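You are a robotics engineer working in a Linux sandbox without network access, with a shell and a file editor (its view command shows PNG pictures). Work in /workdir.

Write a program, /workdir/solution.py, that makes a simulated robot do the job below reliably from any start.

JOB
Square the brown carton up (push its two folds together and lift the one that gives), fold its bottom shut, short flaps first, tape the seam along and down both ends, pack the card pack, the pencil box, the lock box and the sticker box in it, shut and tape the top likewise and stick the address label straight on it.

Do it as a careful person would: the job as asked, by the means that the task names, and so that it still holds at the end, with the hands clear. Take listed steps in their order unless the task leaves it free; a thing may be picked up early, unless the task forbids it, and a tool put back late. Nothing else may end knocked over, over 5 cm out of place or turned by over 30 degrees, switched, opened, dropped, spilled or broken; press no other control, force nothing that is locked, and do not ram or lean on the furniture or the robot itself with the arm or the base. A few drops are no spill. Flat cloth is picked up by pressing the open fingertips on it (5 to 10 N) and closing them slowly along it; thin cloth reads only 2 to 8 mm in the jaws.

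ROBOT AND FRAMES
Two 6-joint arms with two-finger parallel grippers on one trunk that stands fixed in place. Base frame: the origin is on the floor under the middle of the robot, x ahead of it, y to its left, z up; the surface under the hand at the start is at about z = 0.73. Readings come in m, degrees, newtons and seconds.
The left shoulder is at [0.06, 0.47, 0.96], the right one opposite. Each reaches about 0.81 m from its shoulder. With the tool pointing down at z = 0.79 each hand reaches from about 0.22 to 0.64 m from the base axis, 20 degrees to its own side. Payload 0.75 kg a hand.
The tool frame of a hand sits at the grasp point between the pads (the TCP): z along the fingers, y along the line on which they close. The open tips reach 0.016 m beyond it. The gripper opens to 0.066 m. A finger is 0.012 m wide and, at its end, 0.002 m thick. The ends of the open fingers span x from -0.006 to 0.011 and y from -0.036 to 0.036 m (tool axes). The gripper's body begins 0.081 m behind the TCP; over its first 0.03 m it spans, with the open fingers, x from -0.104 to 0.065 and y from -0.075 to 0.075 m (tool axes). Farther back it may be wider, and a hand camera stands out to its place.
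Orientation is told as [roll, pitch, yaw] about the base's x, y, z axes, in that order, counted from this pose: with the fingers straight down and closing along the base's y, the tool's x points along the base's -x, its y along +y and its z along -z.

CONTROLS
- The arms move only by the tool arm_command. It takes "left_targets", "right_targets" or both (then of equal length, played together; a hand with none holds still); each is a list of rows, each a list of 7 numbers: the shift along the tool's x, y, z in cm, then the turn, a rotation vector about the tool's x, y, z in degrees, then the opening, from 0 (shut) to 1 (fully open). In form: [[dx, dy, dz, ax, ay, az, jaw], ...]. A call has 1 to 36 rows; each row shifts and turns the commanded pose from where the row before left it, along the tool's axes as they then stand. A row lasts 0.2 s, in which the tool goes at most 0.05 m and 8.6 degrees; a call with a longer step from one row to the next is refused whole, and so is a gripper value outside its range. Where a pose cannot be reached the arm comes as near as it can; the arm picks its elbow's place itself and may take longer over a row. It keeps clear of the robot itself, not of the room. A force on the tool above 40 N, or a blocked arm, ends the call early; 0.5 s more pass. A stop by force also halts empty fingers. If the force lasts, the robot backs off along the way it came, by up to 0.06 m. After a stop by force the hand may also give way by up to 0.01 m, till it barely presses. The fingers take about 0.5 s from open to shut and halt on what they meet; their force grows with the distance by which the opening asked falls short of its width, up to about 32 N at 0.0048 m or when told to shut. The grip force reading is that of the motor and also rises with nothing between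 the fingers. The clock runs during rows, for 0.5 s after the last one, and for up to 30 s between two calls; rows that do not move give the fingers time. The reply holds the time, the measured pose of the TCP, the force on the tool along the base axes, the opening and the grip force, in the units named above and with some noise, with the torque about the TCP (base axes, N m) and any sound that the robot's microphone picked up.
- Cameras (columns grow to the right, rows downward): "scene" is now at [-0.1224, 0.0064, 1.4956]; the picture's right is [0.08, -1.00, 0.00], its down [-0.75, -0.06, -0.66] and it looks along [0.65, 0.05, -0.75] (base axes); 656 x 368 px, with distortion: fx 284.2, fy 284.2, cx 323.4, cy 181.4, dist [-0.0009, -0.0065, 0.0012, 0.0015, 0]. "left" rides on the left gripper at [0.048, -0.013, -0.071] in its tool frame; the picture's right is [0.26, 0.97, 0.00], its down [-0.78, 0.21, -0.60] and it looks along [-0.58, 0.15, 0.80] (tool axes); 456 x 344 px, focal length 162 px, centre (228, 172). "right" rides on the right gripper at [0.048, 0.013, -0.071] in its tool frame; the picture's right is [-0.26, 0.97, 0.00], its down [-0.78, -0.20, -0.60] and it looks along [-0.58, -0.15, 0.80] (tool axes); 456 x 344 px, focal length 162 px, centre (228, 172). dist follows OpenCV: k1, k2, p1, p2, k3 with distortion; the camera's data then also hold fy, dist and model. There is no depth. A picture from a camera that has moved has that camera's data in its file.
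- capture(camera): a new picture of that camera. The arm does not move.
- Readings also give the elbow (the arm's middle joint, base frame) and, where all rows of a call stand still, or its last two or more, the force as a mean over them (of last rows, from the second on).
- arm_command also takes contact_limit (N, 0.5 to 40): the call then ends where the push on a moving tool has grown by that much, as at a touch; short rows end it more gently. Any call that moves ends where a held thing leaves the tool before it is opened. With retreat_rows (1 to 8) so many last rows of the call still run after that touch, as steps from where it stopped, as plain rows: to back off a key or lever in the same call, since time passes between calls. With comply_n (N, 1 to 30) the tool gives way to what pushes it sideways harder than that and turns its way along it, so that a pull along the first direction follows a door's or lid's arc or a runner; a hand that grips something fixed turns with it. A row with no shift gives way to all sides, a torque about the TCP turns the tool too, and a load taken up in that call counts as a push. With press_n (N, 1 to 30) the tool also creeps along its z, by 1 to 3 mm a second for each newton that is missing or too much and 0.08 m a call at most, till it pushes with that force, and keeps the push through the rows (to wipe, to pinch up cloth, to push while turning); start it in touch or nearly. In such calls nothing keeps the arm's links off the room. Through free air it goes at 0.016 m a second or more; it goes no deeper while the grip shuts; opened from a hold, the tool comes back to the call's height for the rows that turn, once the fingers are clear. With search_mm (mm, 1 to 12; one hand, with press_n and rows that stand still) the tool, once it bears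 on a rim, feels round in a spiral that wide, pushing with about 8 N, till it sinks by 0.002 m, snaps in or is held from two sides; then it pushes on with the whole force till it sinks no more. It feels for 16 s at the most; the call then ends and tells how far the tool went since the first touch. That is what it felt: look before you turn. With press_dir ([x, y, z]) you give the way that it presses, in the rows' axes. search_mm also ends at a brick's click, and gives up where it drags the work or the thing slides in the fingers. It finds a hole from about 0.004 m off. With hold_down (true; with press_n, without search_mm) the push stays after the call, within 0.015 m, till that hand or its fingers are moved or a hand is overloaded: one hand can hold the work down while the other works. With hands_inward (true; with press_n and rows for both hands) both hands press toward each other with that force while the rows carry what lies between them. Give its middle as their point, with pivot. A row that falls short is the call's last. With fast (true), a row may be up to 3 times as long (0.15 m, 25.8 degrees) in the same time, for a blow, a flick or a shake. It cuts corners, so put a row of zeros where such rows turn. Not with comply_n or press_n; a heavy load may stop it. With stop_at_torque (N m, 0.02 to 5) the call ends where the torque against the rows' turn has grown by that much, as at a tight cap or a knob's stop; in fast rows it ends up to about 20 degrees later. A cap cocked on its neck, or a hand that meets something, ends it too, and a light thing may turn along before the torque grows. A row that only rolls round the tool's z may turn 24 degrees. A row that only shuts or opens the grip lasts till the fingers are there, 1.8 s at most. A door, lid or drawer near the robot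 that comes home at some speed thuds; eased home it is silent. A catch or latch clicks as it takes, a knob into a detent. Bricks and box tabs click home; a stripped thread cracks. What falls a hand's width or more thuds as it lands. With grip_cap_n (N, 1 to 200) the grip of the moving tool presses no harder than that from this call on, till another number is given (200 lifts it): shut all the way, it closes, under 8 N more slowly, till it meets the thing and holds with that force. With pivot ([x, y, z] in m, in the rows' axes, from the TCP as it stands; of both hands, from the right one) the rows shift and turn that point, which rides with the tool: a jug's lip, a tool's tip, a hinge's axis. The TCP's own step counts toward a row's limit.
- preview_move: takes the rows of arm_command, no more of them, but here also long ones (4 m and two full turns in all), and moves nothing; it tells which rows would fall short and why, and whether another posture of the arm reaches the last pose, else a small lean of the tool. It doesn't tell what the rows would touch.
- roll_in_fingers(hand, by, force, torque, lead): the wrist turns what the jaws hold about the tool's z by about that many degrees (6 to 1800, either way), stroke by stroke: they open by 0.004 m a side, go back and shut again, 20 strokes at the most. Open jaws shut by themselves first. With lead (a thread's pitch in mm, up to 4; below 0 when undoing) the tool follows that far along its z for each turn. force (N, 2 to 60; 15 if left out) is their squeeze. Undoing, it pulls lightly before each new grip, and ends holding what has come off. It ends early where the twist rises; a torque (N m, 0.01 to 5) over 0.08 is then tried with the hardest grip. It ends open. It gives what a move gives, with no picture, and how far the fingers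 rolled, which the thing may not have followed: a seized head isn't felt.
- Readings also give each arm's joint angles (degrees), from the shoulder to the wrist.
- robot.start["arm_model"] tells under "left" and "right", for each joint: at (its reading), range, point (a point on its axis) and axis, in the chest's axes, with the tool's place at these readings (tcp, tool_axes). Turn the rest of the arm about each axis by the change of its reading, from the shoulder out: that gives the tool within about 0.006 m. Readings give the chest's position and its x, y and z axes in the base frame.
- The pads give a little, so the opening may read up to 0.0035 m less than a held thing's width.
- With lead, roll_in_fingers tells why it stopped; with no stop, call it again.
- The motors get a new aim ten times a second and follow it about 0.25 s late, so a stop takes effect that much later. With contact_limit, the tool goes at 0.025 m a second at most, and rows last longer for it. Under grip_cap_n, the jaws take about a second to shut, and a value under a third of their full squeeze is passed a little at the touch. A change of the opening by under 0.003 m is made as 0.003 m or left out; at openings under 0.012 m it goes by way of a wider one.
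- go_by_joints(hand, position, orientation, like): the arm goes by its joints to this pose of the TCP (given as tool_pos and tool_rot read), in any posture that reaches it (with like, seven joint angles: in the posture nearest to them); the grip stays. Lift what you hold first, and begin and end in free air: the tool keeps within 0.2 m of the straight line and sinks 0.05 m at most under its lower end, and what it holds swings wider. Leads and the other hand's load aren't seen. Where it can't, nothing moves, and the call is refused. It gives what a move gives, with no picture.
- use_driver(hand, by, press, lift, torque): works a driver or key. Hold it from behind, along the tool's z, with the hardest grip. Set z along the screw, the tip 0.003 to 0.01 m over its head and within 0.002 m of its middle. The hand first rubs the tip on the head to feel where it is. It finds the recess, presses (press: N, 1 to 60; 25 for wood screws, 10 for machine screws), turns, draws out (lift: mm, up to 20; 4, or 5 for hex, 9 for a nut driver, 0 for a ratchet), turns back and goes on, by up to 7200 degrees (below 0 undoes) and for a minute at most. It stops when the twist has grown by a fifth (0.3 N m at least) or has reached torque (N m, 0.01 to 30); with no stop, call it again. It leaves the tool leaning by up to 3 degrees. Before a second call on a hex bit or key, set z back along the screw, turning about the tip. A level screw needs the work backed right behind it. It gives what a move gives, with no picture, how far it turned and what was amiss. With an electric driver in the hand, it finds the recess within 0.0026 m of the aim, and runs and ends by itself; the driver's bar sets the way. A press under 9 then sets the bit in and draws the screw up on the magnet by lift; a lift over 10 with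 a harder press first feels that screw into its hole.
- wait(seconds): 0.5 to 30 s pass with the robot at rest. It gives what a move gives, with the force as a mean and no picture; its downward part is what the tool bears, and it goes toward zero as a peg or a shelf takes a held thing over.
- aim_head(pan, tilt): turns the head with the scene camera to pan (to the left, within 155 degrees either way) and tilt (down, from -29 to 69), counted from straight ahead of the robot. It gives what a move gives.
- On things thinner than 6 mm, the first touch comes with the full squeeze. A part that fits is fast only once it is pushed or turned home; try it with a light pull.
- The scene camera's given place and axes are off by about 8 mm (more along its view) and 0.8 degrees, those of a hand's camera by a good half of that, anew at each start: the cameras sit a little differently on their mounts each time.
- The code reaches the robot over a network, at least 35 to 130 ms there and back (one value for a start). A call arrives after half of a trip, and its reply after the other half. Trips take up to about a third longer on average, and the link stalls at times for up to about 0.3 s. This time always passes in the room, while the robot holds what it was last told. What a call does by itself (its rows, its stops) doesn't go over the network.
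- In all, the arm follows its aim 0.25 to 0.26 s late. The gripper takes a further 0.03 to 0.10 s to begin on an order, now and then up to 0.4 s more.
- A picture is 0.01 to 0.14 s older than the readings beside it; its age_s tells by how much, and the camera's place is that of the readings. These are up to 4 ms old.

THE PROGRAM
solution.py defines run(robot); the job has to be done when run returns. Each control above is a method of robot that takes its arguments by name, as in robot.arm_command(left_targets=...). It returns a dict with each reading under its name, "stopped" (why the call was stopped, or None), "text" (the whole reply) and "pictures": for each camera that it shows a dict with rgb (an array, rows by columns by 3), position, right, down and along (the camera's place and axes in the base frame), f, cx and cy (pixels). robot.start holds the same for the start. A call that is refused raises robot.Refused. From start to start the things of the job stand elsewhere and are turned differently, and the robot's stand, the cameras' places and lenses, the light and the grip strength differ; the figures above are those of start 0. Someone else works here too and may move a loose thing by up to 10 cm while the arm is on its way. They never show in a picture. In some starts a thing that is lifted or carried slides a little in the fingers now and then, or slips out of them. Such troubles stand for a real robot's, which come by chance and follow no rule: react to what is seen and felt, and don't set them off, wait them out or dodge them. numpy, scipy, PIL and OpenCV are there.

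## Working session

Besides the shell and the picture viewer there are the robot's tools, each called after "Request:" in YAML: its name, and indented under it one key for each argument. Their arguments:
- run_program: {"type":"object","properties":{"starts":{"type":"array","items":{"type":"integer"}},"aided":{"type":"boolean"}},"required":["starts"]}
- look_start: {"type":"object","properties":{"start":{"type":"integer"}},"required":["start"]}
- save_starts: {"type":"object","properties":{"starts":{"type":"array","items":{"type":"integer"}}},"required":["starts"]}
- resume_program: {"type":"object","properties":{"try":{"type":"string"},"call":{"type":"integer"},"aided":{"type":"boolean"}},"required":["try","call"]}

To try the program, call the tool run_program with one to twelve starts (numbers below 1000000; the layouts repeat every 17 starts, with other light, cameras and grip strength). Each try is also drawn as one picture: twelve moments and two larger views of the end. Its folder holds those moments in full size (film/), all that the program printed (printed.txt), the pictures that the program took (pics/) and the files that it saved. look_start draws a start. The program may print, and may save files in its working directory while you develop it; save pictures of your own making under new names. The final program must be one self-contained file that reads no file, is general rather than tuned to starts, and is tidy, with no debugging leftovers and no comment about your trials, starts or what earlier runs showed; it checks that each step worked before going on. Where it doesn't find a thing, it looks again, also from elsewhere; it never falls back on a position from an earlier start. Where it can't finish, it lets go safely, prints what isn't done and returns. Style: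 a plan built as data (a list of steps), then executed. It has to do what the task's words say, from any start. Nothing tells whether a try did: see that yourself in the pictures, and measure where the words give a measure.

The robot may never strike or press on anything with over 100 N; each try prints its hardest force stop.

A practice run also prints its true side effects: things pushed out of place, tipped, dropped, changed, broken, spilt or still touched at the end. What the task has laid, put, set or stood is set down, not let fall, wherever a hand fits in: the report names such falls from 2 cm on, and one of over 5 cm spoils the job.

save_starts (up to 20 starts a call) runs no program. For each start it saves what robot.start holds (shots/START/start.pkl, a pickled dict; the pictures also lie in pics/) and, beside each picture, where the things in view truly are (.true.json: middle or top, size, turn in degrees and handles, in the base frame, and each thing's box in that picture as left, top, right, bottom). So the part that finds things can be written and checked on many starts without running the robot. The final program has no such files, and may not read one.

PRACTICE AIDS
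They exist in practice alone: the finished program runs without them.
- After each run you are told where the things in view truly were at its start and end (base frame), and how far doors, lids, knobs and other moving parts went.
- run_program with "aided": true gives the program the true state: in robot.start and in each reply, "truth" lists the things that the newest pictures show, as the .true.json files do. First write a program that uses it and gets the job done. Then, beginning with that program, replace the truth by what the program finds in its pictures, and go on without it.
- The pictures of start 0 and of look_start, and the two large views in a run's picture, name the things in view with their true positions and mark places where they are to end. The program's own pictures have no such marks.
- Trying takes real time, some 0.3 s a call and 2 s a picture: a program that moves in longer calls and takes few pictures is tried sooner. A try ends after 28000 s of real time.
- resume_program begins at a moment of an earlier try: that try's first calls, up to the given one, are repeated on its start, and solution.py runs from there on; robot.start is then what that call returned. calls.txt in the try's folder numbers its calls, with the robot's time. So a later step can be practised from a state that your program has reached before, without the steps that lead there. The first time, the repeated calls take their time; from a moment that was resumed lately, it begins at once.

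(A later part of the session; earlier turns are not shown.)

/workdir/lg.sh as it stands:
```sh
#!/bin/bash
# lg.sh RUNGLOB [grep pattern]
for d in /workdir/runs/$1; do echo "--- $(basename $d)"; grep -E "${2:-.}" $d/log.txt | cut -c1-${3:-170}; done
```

Request:
run_program:
  starts: [14,0,1,2,5,7]
  aided: true

```text
start 14: the program ran to its end; ended at 849 s after 542 calls; force stops 0; side effects: none; picture: runs/106_start14/film.png
truly, at the start (base frame, m): card pack middle [0.382, 0.125, 0.742], turned -87.0 degrees; brown carton inside top [0.447, -0.075, 0.808], turned -90.0 degrees; pencil box middle [0.55, 0.074, 0.739], turned -6.0 degrees; lock box middle [0.482, 0.229, 0.746], turned 33.0 degrees; sticker box middle [0.477, 0.318, 0.744], turned -27.0 degrees; address label middle [0.63, 0.16, 0.806], turned -90.0 degrees; brown carton front bottom flap middle [0.403, -0.075, 0.732], turned to 0.0 degrees (shut 90.0, open 0.0); brown carton left bottom flap middle [0.407, -0.045, 0.738], turned to 0.0 degrees (shut 90.0, open 0.0); brown carton back bottom flap middle [0.403, -0.225, 0.741], turned to 0.0 degrees (shut 90.0, open 0.0); brown carton left wall middle [0.487, -0.045, 0.738], turned to 2.0 degrees (shut 90.0, open 0.0); brown carton back wall middle [0.487, -0.225, 0.741], turned to 178.0 degrees (shut 90.0, open 0.0); brown carton left top flap middle [0.567, -0.045, 0.738], turned to 0.0 degrees (shut 90.0, open 0.0); brown carton front top flap middle [0.571, -0.075, 0.732], turned to 0.0 degrees (shut 90.0, open 0.0); brown carton back top flap middle [0.571, -0.225, 0.741], turned to 0.0 degrees (shut 90.0, open 0.0)
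truly, at the end (base frame, m): brown carton middle [0.441, -0.03, 0.777], turned -39.0 degrees; address label middle [0.63, 0.16, 0.805], turned -90.0 degrees; brown carton back top flap middle [0.374, -0.124, 0.823], turned to 90.3 degrees (shut 90.0, open 0.0); brown carton back wall middle [0.35, -0.154, 0.777], turned to 92.5 degrees (shut 90.0, open 0.0); red tape gun middle [0.512, -0.47, 0.759], turned 11.0 degrees; brown carton right wall middle [0.479, -0.159, 0.777], turned to 87.5 degrees (shut 90.0, open 0.0); brown carton front top flap middle [0.417, -0.06, 0.823], turned to 90.3 degrees (shut 90.0, open 0.0); brown carton left top flap middle [0.343, -0.047, 0.819], turned to 90.0 degrees (shut 90.0, open 0.0); brown carton left wall middle [0.312, -0.025, 0.777], turned to 87.5 degrees (shut 90.0, open 0.0)
truly, parts that move: brown carton front bottom flap turns from 90 (shut) to 0 (open) degrees: 0 at the start, -12.9 to 90.3 on the way, 90 at the end; brown carton left bottom flap turns from 90 (shut) to 0 (open) degrees: 0 at the start, -3 to 109.8 on the way, 89.8 at the end; brown carton back bottom flap turns from 90 (shut) to 0 (open) degrees: 0 at the start, -10.9 to 90.3 on the way, 90 at the end; brown carton left wall turns from 90 (shut) to 0 (open) degrees: 2 at the start, 2 to 135 on the way, 87.5 at the end; brown carton back wall turns from 90 (shut) to 0 (open) degrees: 178 at the start, 45 to 178 on the way, 92.5 at the end; brown carton left top flap turns from 90 (shut) to 0 (open) degrees: 0 at the start, -1.6 to 111 on the way, 90 at the end; brown carton front top flap turns from 90 (shut) to 0 (open) degrees: 0 at the start, -53.6 to 90.3 on the way, 90.3 at the end; brown carton back top flap turns from 90 (shut) to 0 (open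) degrees: 0 at the start, -55.5 to 90.3 on the way, 90.3 at the end

start 0: the program ran to its end; ended at 470 s after 263 calls; force stops 0; side effects: parcel gun is still touched; picture: runs/106_start0/film.png
truly, at the start (base frame, m): card pack middle [0.397, 0.423, 0.742], turned -14.0 degrees; brown carton inside top [0.407, 0.0, 0.808], turned -134.0 degrees; pencil box middle [0.278, 0.277, 0.739], turned 106.0 degrees; lock box middle [0.389, 0.323, 0.746], turned -43.0 degrees; sticker box middle [0.323, 0.151, 0.744], turned -155.0 degrees; address label middle [0.429, 0.184, 0.806], turned -79.0 degrees; brown carton front bottom flap middle [0.375, 0.031, 0.732], turned to 0.0 degrees (shut 90.0, open 0.0); brown carton left bottom flap middle [0.399, 0.05, 0.738], turned to 0.0 degrees (shut 90.0, open 0.0); brown carton back bottom flap middle [0.272, -0.078, 0.741], turned to 0.0 degrees (shut 90.0, open 0.0); brown carton left wall middle [0.457, -0.005, 0.738], turned to 2.0 degrees (shut 90.0, open 0.0); brown carton back wall middle [0.333, -0.136, 0.741], turned to 178.0 degrees (shut 90.0, open 0.0); brown carton left top flap middle [0.515, -0.06, 0.738], turned to 0.0 degrees (shut 90.0, open 0.0); brown carton front top flap middle [0.497, -0.085, 0.732], turned to 0.0 degrees (shut 90.0, open 0.0); brown carton back top flap middle [0.393, -0.193, 0.741], turned to 0.0 degrees (shut 90.0, open 0.0); label feeder middle [0.481, 0.194, 0.767], turned -79.0 degrees; carton leaflet middle [0.728, -0.15, 0.863], turned -93.0 degrees
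truly, at the end (base frame, m): card pack middle [0.397, 0.423, 0.742], turned -14.0 degrees; brown carton inside top [0.297, -0.239, 0.891], turned 19.0 degrees; pencil box middle [0.278, 0.277, 0.739], turned 106.0 degrees; lock box middle [0.389, 0.323, 0.746], turned -43.0 degrees; sticker box middle [0.323, 0.151, 0.744], turned -155.0 degrees; address label middle [0.429, 0.184, 0.806], turned -79.0 degrees; red tape gun middle [0.445, -0.187, 1.018], turned 15.0 degrees; brown carton right bottom flap middle [0.365, -0.215, 0.893], turned to 89.9 degrees (shut 90.0, open 0.0); brown carton right wall middle [0.402, -0.204, 0.851], turned to 87.5 degrees (shut 90.0, open 0.0); brown carton back bottom flap middle [0.291, -0.201, 0.897], turned to 90.2 degrees (shut 90.0, open 0.0); brown carton front bottom flap middle [0.31, -0.276, 0.897], turned to 90.2 degrees (shut 90.0, open 0.0); brown carton back wall middle [0.279, -0.165, 0.851], turned to 92.5 degrees (shut 90.0, open 0.0); brown carton left bottom flap middle [0.236, -0.262, 0.893], turned to 89.9 degrees (shut 90.0, open 0.0); brown carton right top flap middle [0.401, -0.204, 0.772], turned to 0.7 degrees (shut 90.0, open 0.0); label feeder middle [0.481, 0.194, 0.767], turned -79.0 degrees; brown carton left wall middle [0.199, -0.273, 0.851], turned to 87.5 degrees (shut 90.0, open 0.0)
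truly, parts that move: brown carton front bottom flap turns from 90 (shut) to 0 (open) degrees: 0 at the start, -13 to 90.3 on the way, 90.2 at the end; brown carton left bottom flap turns from 90 (shut) to 0 (open) degrees: 0 at the start, -3.1 to 111.3 on the way, 89.9 at the end; brown carton back bottom flap turns from 90 (shut) to 0 (open) degrees: 0 at the start, -10.9 to 90.3 on the way, 90.2 at the end; brown carton left wall turns from 90 (shut) to 0 (open) degrees: 2 at the start, 2 to 135 on the way, 87.5 at the end; brown carton back wall turns from 90 (shut) to 0 (open) degrees: 178 at the start, 45 to 178 on the way, 92.5 at the end; brown carton left top flap turns from 90 (shut) to 0 (open) degrees: 0 at the start, -0.5 to 0 on the way, -0.4 at the end; brown carton front top flap turns from 90 (shut) to 0 (open) degrees: 0 at the start, -0.1 to 4.3 on the way, 0 at the end; brown carton back top flap turns from 90 (shut) to 0 (open) degrees: 0 at the start, -1.6 to 4 on the way, 0.8 at the end

start 1: the program ran to its end; ended at 822 s after 466 calls; force stops 0; side effects: none; picture: runs/106_start1/film.png
truly, at the start (base frame, m): card pack middle [0.416, 0.091, 0.742], turned 20.0 degrees; brown carton inside top [0.45, -0.191, 0.808], turned -76.0 degrees; pencil box middle [0.361, 0.19, 0.739], turned -179.0 degrees; lock box middle [0.307, 0.102, 0.746], turned -22.0 degrees; sticker box middle [0.537, 0.092, 0.744], turned 92.0 degrees; address label middle [0.607, 0.06, 0.806], turned -75.0 degrees; brown carton left bottom flap middle [0.404, -0.172, 0.738], turned to 0.0 degrees (shut 90.0, open 0.0); brown carton front bottom flap middle [0.407, -0.202, 0.732], turned to 0.0 degrees (shut 90.0, open 0.0); brown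 carton left wall middle [0.482, -0.153, 0.738], turned to 2.0 degrees (shut 90.0, open 0.0); brown carton back bottom flap middle [0.442, -0.348, 0.741], turned to 0.0 degrees (shut 90.0, open 0.0); brown carton back wall middle [0.524, -0.328, 0.741], turned to 178.0 degrees (shut 90.0, open 0.0); brown carton left top flap middle [0.559, -0.134, 0.738], turned to 0.0 degrees (shut 90.0, open 0.0); brown carton front top flap middle [0.57, -0.163, 0.732], turned to 0.0 degrees (shut 90.0, open 0.0); brown carton back top flap middle [0.605, -0.308, 0.741], turned to 0.0 degrees (shut 90.0, open 0.0)
truly, at the end (base frame, m): brown carton middle [0.441, -0.002, 0.777], turned -123.0 degrees; card pack middle [0.392, 0.076, 0.749], turned -123.0 degrees; brown carton inside top [0.376, 0.04, 0.738], turned -123.0 degrees; pencil box middle [0.346, -0.008, 0.746], turned 57.0 degrees; lock box middle [0.353, -0.006, 0.771], turned -117.0 degrees; sticker box middle [0.381, 0.055, 0.775], turned 59.0 degrees; address label middle [0.614, 0.054, 0.805], turned -75.0 degrees; brown carton left top flap middle [0.423, 0.111, 0.852], turned to 30.1 degrees (shut 90.0, open 0.0); brown carton back top flap middle [0.294, 0.085, 0.857], turned to -26.1 degrees (shut 90.0, open 0.0); brown carton left wall middle [0.432, 0.127, 0.777], turned to 87.4 degrees (shut 90.0, open 0.0); brown carton right top flap middle [0.316, -0.053, 0.857], turned to -1.2 degrees (shut 90.0, open 0.0); brown carton back wall middle [0.308, 0.076, 0.777], turned to 92.6 degrees (shut 90.0, open 0.0); brown carton right wall middle [0.317, -0.053, 0.777], turned to 87.4 degrees (shut 90.0, open 0.0); brown carton left bottom flap middle [0.413, 0.094, 0.736], turned to 89.8 degrees (shut 90.0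, open 0.0); red tape gun middle [0.476, -0.615, 0.759], turned -6.0 degrees; brown carton front top flap middle [0.455, -0.011, 0.857], turned to -26.2 degrees (shut 90.0, open 0.0)
truly, parts that move: brown carton left bottom flap turns from 90 (shut) to 0 (open) degrees: 0 at the start, -3.2 to 110.5 on the way, 89.8 at the end; brown carton front bottom flap turns from 90 (shut) to 0 (open) degrees: 0 at the start, -13.9 to 90.3 on the way, 90.1 at the end; brown carton left wall turns from 90 (shut) to 0 (open) degrees: 2 at the start, 2 to 135 on the way, 87.4 at the end; brown carton back bottom flap turns from 90 (shut) to 0 (open) degrees: 0 at the start, -13.3 to 90.3 on the way, 90.1 at the end; brown carton back wall turns from 90 (shut) to 0 (open) degrees: 178 at the start, 45 to 178 on the way, 92.6 at the end; brown carton left top flap turns from 90 (shut) to 0 (open) degrees: 0 at the start, -0.2 to 60.6 on the way, 30.1 at the end; brown carton front top flap turns from 90 (shut) to 0 (open) degrees: 0 at the start, -56.3 to 9.2 on the way, -26.2 at the end; brown carton back top flap turns from 90 (shut) to 0 (open) degrees: 0 at the start, -57.4 to 4.1 on the way, -26.1 at the end

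start 2: the program ran to its end; ended at 409 s after 188 calls; force stops 2, the hardest at 46 N; side effects: none; picture: runs/106_start2/film.png
truly, at the start (base frame, m): brown carton middle [0.331, -0.217, 0.732], turned -84.0 degrees; card pack middle [0.332, 0.184, 0.742], turned 138.0 degrees; brown carton inside top [0.292, -0.221, 0.808], turned -84.0 degrees; pencil box middle [0.416, 0.005, 0.739], turned -109.0 degrees; lock box middle [0.463, 0.171, 0.746], turned -12.0 degrees; sticker box middle [0.318, 0.035, 0.744], turned 61.0 degrees; address label middle [0.545, 0.053, 0.806], turned -96.0 degrees; brown carton left wall middle [0.328, -0.187, 0.738], turned to 2.0 degrees (shut 90.0, open 0.0); brown carton left top flap middle [0.407, -0.179, 0.738], turned to 0.0 degrees (shut 90.0, open 0.0); brown carton front top flap middle [0.414, -0.208, 0.732], turned to 0.0 degrees (shut 90.0, open 0.0); brown carton left bottom flap middle [0.248, -0.195, 0.738], turned to 0.0 degrees (shut 90.0, open 0.0); brown carton front bottom flap middle [0.248, -0.226, 0.732], turned to 0.0 degrees (shut 90.0, open 0.0); brown carton back wall middle [0.347, -0.366, 0.741], turned to 178.0 degrees (shut 90.0, open 0.0); brown carton back top flap middle [0.43, -0.357, 0.741], turned to 0.0 degrees (shut 90.0, open 0.0); brown carton back bottom flap middle [0.263, -0.375, 0.741], turned to 0.0 degrees (shut 90.0, open 0.0); label feeder middle [0.598, 0.048, 0.767], turned -96.0 degrees
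truly, at the end (base frame, m): brown carton middle [0.332, -0.193, 0.851], turned -38.0 degrees; card pack middle [0.332, 0.184, 0.742], turned 138.0 degrees; brown carton inside top [0.379, -0.132, 0.891], turned -38.0 degrees; pencil box middle [0.483, 0.289, 0.739], turned -180.0 degrees; lock box middle [0.463, 0.171, 0.746], turned -12.0 degrees; sticker box middle [0.369, 0.29, 0.744], turned 0.0 degrees; address label middle [0.545, 0.053, 0.806], turned -96.0 degrees; brown carton front bottom flap middle [0.331, -0.194, 0.935], turned to -1.2 degrees (shut 90.0, open 0.0); brown carton right bottom flap middle [0.436, -0.175, 0.895], turned to 87.6 degrees (shut 90.0, open 0.0); brown carton left bottom flap middle [0.325, -0.092, 0.903], turned to 75.4 degrees (shut 90.0, open 0.0); brown carton front top flap middle [0.334, -0.19, 0.768], turned to 5.9 degrees (shut 90.0, open 0.0); brown carton back bottom flap middle [0.423, -0.085, 0.933], turned to 19.2 degrees (shut 90.0, open 0.0); brown carton right top flap middle [0.465, -0.199, 0.771], turned to 1.4 degrees (shut 90.0, open 0.0); red tape gun middle [0.41, -0.562, 0.759], turned 36.0 degrees; brown carton left wall middle [0.297, -0.068, 0.851], turned to 87.7 degrees (shut 90.0, open 0.0); brown carton back wall middle [0.43, -0.075, 0.851], turned to 92.3 degrees (shut 90.0, open 0.0)
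truly, parts that move: brown carton left wall turns from 90 (shut) to 0 (open) degrees: 2 at the start, 2 to 135 on the way, 87.7 at the end; brown carton left top flap turns from 90 (shut) to 0 (open) degrees: 0 at the start, -1.3 to 0 on the way, -1.3 at the end; brown carton front top flap turns from 90 (shut) to 0 (open) degrees: 0 at the start, 0 to 9.3 on the way, 5.9 at the end; brown carton left bottom flap turns from 90 (shut) to 0 (open) degrees: 0 at the start, -1.6 to 113.1 on the way, 75.4 at the end; brown carton front bottom flap turns from 90 (shut) to 0 (open) degrees: 0 at the start, -12.6 to 2.6 on the way, -1.2 at the end; brown carton back wall turns from 90 (shut) to 0 (open) degrees: 178 at the start, 45 to 178 on the way, 92.3 at the end; brown carton back top flap turns from 90 (shut) to 0 (open) degrees: 0 at the start, -12.3 to 1.5 on the way, -0.7 at the end; brown carton back bottom flap turns from 90 (shut) to 0 (open) degrees: 0 at the start, -10.6 to 49.4 on the way, 19.2 at the end

start 5: the program ran to its end; ended at 612 s after 362 calls; force stops 0; side effects: parcel gun is still touched; picture: runs/106_start5/film.png
truly, at the start (base frame, m): brown carton middle [0.437, -0.175, 0.732], turned -90.0 degrees; card pack middle [0.358, 0.052, 0.742], turned -109.0 degrees; brown carton inside top [0.397, -0.175, 0.808], turned -90.0 degrees; pencil box middle [0.478, 0.019, 0.739], turned 134.0 degrees; lock box middle [0.33, 0.179, 0.746], turned 126.0 degrees; sticker box middle [0.502, 0.18, 0.744], turned 69.0 degrees; address label middle [0.58, 0.06, 0.806], turned -90.0 degrees; brown carton back bottom flap middle [0.353, -0.325, 0.741], turned to 0.0 degrees (shut 90.0, open 0.0); brown carton back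 wall middle [0.437, -0.325, 0.741], turned to 178.0 degrees (shut 90.0, open 0.0); brown carton front bottom flap middle [0.353, -0.175, 0.732], turned to 0.0 degrees (shut 90.0, open 0.0); brown carton left bottom flap middle [0.357, -0.145, 0.738], turned to 0.0 degrees (shut 90.0, open 0.0); brown carton left wall middle [0.437, -0.145, 0.738], turned to 2.0 degrees (shut 90.0, open 0.0); brown carton back top flap middle [0.521, -0.325, 0.741], turned to 0.0 degrees (shut 90.0, open 0.0); label feeder middle [0.633, 0.06, 0.767], turned -90.0 degrees; brown carton front top flap middle [0.521, -0.175, 0.732], turned to 0.0 degrees (shut 90.0, open 0.0); brown carton left top flap middle [0.517, -0.145, 0.738], turned to 0.0 degrees (shut 90.0, open 0.0)
truly, at the end (base frame, m): card pack middle [0.329, 0.293, 0.742], turned -180.0 degrees; pencil box middle [0.462, 0.294, 0.739], turned 0.0 degrees; lock box middle [0.33, 0.179, 0.746], turned 126.0 degrees; sticker box middle [0.502, 0.18, 0.744], turned 69.0 degrees; address label middle [0.58, 0.06, 0.806], turned -90.0 degrees; red tape gun middle [0.304, -0.183, 0.993], turned -26.0 degrees; brown carton left top flap middle [0.315, -0.336, 0.809], turned to 1.3 degrees (shut 90.0, open 0.0); brown carton back top flap middle [0.376, -0.425, 0.885], turned to 1.0 degrees (shut 90.0, open 0.0); brown carton left wall middle [0.247, -0.378, 0.809], turned to 88.2 degrees (shut 90.0, open 0.0); brown carton back wall middle [0.306, -0.47, 0.885], turned to 91.8 degrees (shut 90.0, open 0.0); brown carton back bottom flap middle [0.267, -0.494, 0.847], turned to 90.1 degrees (shut 90.0, open 0.0); brown carton front bottom flap middle [0.265, -0.49, 0.77], turned to 90.1 degrees (shut 90.0, open 0.0)
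truly, parts that move: brown carton back bottom flap turns from 90 (shut) to 0 (open) degrees: 0 at the start, -10.7 to 90.3 on the way, 90.1 at the end; brown carton back wall turns from 90 (shut) to 0 (open) degrees: 178 at the start, 45 to 178 on the way, 91.8 at the end; brown carton front bottom flap turns from 90 (shut) to 0 (open) degrees: 0 at the start, -13.5 to 90.3 on the way, 90.1 at the end; brown carton left bottom flap turns from 90 (shut) to 0 (open) degrees: 0 at the start, -2.2 to 108.8 on the way, 89.8 at the end; brown carton left wall turns from 90 (shut) to 0 (open) degrees: 2 at the start, 2 to 135 on the way, 88.2 at the end; brown carton back top flap turns from 90 (shut) to 0 (open) degrees: 0 at the start, -5.2 to 6.3 on the way, 1 at the end; brown carton front top flap turns from 90 (shut) to 0 (open) degrees: 0 at the start, 0 to 5.2 on the way, -0 at the end; brown carton left top flap turns from 90 (shut) to 0 (open) degrees: 0 at the start, -0.1 to 1.3 on the way, 1.3 at the end

start 7: the program ran to its end; ended at 424 s after 195 calls; force stops 1, the hardest at 44 N; side effects: none; picture: runs/106_start7/film.png
truly, at the start (base frame, m): brown carton middle [0.437, -0.225, 0.732], turned -90.0 degrees; card pack middle [0.388, -0.025, 0.742], turned -67.0 degrees; brown carton inside top [0.397, -0.225, 0.808], turned -90.0 degrees; pencil box middle [0.51, -0.033, 0.739], turned 86.0 degrees; lock box middle [0.345, 0.16, 0.746], turned -77.0 degrees; sticker box middle [0.44, 0.176, 0.744], turned -127.0 degrees; address label middle [0.58, 0.01, 0.806], turned -90.0 degrees; brown carton back wall middle [0.437, -0.375, 0.741], turned to 178.0 degrees (shut 90.0, open 0.0); brown carton back bottom flap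 middle [0.353, -0.375, 0.741], turned to 0.0 degrees (shut 90.0, open 0.0); brown carton back top flap middle [0.521, -0.375, 0.741], turned to 0.0 degrees (shut 90.0, open 0.0); brown carton front bottom flap middle [0.353, -0.225, 0.732], turned to 0.0 degrees (shut 90.0, open 0.0); brown carton left wall middle [0.437, -0.195, 0.738], turned to 2.0 degrees (shut 90.0, open 0.0); brown carton left bottom flap middle [0.357, -0.195, 0.738], turned to 0.0 degrees (shut 90.0, open 0.0); brown carton front top flap middle [0.521, -0.225, 0.732], turned to 0.0 degrees (shut 90.0, open 0.0); brown carton left top flap middle [0.517, -0.195, 0.738], turned to 0.0 degrees (shut 90.0, open 0.0); red tape gun middle [0.456, -0.626, 0.759], turned 10.0 degrees
truly, at the end (base frame, m): brown carton middle [0.308, -0.199, 0.851], turned -31.0 degrees; card pack middle [0.531, 0.252, 0.742], turned 180.0 degrees; brown carton inside top [0.348, -0.133, 0.891], turned -31.0 degrees; pencil box middle [0.492, 0.1, 0.739], turned 61.0 degrees; lock box middle [0.364, 0.248, 0.746], turned -178.0 degrees; sticker box middle [0.44, 0.176, 0.744], turned -127.0 degrees; address label middle [0.58, 0.01, 0.806], turned -90.0 degrees; brown carton front bottom flap middle [0.308, -0.2, 0.935], turned to -0.9 degrees (shut 90.0, open 0.0); brown carton right bottom flap middle [0.41, -0.17, 0.895], turned to 87.6 degrees (shut 90.0, open 0.0); brown carton right wall middle [0.442, -0.19, 0.851], turned to 87.6 degrees (shut 90.0, open 0.0); brown carton left bottom flap middle [0.29, -0.099, 0.905], turned to 71.3 degrees (shut 90.0, open 0.0); brown carton front top flap middle [0.311, -0.195, 0.768], turned to 6.6 degrees (shut 90.0, open 0.0); brown carton back bottom flap middle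 [0.388, -0.08, 0.934], turned to 15.2 degrees (shut 90.0, open 0.0); brown carton right top flap middle [0.442, -0.19, 0.771], turned to 1.2 degrees (shut 90.0, open 0.0); brown carton back wall middle [0.393, -0.071, 0.851], turned to 92.4 degrees (shut 90.0, open 0.0); brown carton left wall middle [0.26, -0.079, 0.851], turned to 87.6 degrees (shut 90.0, open 0.0)
truly, parts that move: brown carton back wall turns from 90 (shut) to 0 (open) degrees: 178 at the start, 45 to 178 on the way, 92.4 at the end; brown carton back bottom flap turns from 90 (shut) to 0 (open) degrees: 0 at the start, -16.9 to 48.5 on the way, 15.2 at the end; brown carton back top flap turns from 90 (shut) to 0 (open) degrees: 0 at the start, -16 to 1.5 on the way, -4.3 at the end; brown carton front bottom flap turns from 90 (shut) to 0 (open) degrees: 0 at the start, -14.5 to 0.6 on the way, -0.9 at the end; brown carton left wall turns from 90 (shut) to 0 (open) degrees: 2 at the start, 2 to 135 on the way, 87.6 at the end; brown carton left bottom flap turns from 90 (shut) to 0 (open) degrees: 0 at the start, -2.4 to 110.5 on the way, 71.3 at the end; brown carton front top flap turns from 90 (shut) to 0 (open) degrees: 0 at the start, -0.2 to 8.4 on the way, 6.6 at the end; brown carton left top flap turns from 90 (shut) to 0 (open) degrees: 0 at the start, 0 to 0 on the way, -0 at the end
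```

```bash
cd /workdir; ./lg.sh '106*' 'Trouble|STOP|SHORT|Error|real|label|done' 200; for d in runs/106*; do grep "^==" $d/log.txt | tail -1; done
```

```text
--- 106_start0
Trouble in the step 'check the bottom's strip': the strip has bare places (far end, seam, near end: [np.int64(0), np.int64(1), np.int64(0)])
Trouble in the step 'tape the bottom': the carton has given way under the roller
Trouble in the step 'tape the bottom': the carton has given way under the roller
Trouble in the step 'tape the bottom': the left arm cannot reach [ 0.274 -0.123  0.931] that way
Not done: tape the bottom; put the gun back; check the bottom's strip; turn the carton over; spread its long flaps; pack the card pack; pack the pencil box; pack the lock box; pack the sticker box; fo
real 903
--- 106_start1
   STOP stopped in row 15 (right hand): the arm was blocked (hand on something outside); the commanded pose is now the
   STOP stopped in row 3 (right hand): the arm was blocked (hand on something outside); the commanded pose is now the 
Trouble in the step 'square the carton up': a move was stopped by a force
Trouble in the step 'bring the flat carton into reach': the left arm cannot reach [ 0.38  -0.046  0.785] that way
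Trouble in the step 'fold the top's short flaps': a flap is not between the fingers
Trouble in the step 'fold the top's short flaps': the left arm cannot reach [0.416 0.106 0.901] that way
Trouble in the step 'fold the top's short flaps': the left arm cannot reach [0.415 0.102 0.89 ] that way
Not done: fold the top's short flaps; fold the top's long flaps; take the tape gun again; tape the top; put the gun away; check the top's strip; take the label; stick the label on
real 1438
--- 106_start14
== 505 [24] take the label
#506 803s take_label:travel l 347,363,991 e 0,2,-3 F 0,-0,0 g 8.4 | r 347,-361,996 e 0,0,2 F 4,1,0 g 66.0 | 
#508 806s take_label:travel l 560,128,852 e 1,-4,-1 F -4,4,2 g 20.2 | 
#510 808s take_label:move l 568,130,811 e 2,-3,-1 F -4,4,3 g 20.2 | 
#511 809s take_label:settle l 566,133,809 e 0,1,-3 F 4,-3,-3 g 20.2 | 
#512 810s take_label:settle l 565,134,807 e -1,2,-6 F 4,-3,-5 g 20.2 | 
#513 811s take_label:move l 595,132,813 e 1,-0,1 F -4,4,4 g 20.2 | 
#514 812s take_label:grip l 594,132,810 e 0,-0,-2 F -4,3,2 g 0.0 | 
#515 814s take_label:grip l 596,132,813 e 2,-0,1 F -2,2,2 g 20.0 | 
#516 815s take_label:move l 551,134,815 e -0,1,-5 F 4,-4,-5 g 20.0 | 
Trouble in the step 'take the label': the label is not between the fingers
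== 524 [24] take the label
#525 830s take_label:travel l 348,362,992 e 1,2,-2 F 1,-0,-0 g 26.2 | r 346,-362,996 e -1,-1,2 F 2,1,-1 g 66.0 | 
#527 833s take_label:travel l 555,128,852 e -3,-4,-1 F -4,4,2 g 20.0 | 
#529 835s take_label:move l 566,130,812 e 1,-2,-1 F -4,4,4 g 20.0 | 
#530 836s take_label:settle l 566,130,812 e 1,-3,-0 F 2,-2,-2 g 20.0 | 
#531 836s take_label:settle l 565,133,809 e -0,1,-3 F 3,-4,-3 g 20.0 | 
#532 838s take_label:move l 594,134,810 e 1,2,-3 F -4,3,3 g 20.0 | 
#533 839s take_label:grip l 594,133,810 e 1,2,-3 F -5,4,3 g 0.0 | 
#534 840s take_label:grip l 596,134,811 e 3,2,-2 F -1,-0,2 g 20.0 | 
#535 842s take_label:move l 550,135,811 e -0,3,-9 F 4,-3,-5 g 20.0 | 
Trouble in the step 'take the label': the label is not between the fingers
  File "solution.py", line 2090, in take_label
    raise Trouble("the label is not between the fingers")
<run_path>.Trouble: the label is not between the fingers
    undone = carry_out(job)
IndexError: index 27 is out of bounds for axis 0 with size 24
real 1659
--- 106_start2
   STOP stopped in row 9 (right hand): the force on the tool passed its limit at 40 N (the readings are from after the
Trouble in the step 'bring the flat carton into reach': a move was stopped by a force
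   STOP stopped in row 2 (left hand): the force on the tool passed its limit at 46 N (the readings are from after the 
Trouble in the step 'fold the bottom's long flaps': a move was stopped by a force
Trouble in the step 'fold the bottom's short flaps': a flap is not between the fingers
Trouble in the step 'fold the bottom's short flaps': a flap is not between the fingers
Trouble in the step 'fold the bottom's short flaps': a flap is not between the fingers
Not done: fold the bottom's short flaps; fold the bottom's long flaps; take the tape gun; tape the bottom; put the gun back; check the bottom's strip; turn the carton over; spread its long flaps; pack
real 664
--- 106_start5
Trouble in the step 'square the carton up': the carton has not stayed open
Trouble in the step 'check the bottom's strip': the strip has bare places (far end, seam, near end: [np.int64(0), np.int64(3), np.int64(1)])
Trouble in the step 'tape the bottom': the carton has given way under the roller
Trouble in the step 'tape the bottom': a move was stopped by a force
Trouble in the step 'tape the bottom': the left arm cannot reach [ 0.145 -0.269  0.916] that way
Not done: tape the bottom; put the gun back; check the bottom's strip; turn the carton over; spread its long flaps; pack the card pack; pack the pencil box; pack the lock box; pack the sticker box; fo
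real 1131
--- 106_start7
   STOP stopped in row 4 (left hand): the force on the tool passed its limit at 44 N (the readings are from after the 
Trouble in the step 'fold the bottom's long flaps': a move was stopped by a force
Trouble in the step 'fold the bottom's short flaps': a flap is not between the fingers
Trouble in the step 'fold the bottom's short flaps': a flap is not between the fingers
Trouble in the step 'fold the bottom's short flaps': a flap is not between the fingers
Not done: fold the bottom's short flaps; fold the bottom's long flaps; take the tape gun; tape the bottom; put the gun back; check the bottom's strip; turn the carton over; spread its long flaps; pack
real 695
== 258 [9] tape the bottom
== 461 [18] fold the top's short flaps
== 524 [24] take the label
== 179 [6] fold the bottom's short flaps
== 357 [9] tape the bottom
== 186 [6] fold the bottom's short flaps
```

```bash
cd /workdir && ls && wc -l src/*.py
```

```text
__pycache__
dev
go.sh
last.sh
lg.sh
mk.sh
pics
rs.sh
runs
sh.sh
shots
show.py
solution.py
src
start0
tl.sh
tools_m.py
v
   143 src/10_geometry.py
    90 src/20_arm.py
   249 src/30_vision.py
   260 src/40_things.py
    54 src/45_carton.py
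   280 src/50_hands.py
    49 src/55_survey.py
    96 src/60_holds.py
    70 src/62_sketches.py
   126 src/65_job.py
   135 src/70_boxes.py
   112 src/72_erect.py
   120 src/74_fold.py
   187 src/76_tape.py
    81 src/77_turn.py
    67 src/80_label.py
    75 src/90_plan.py
  2194 total
```

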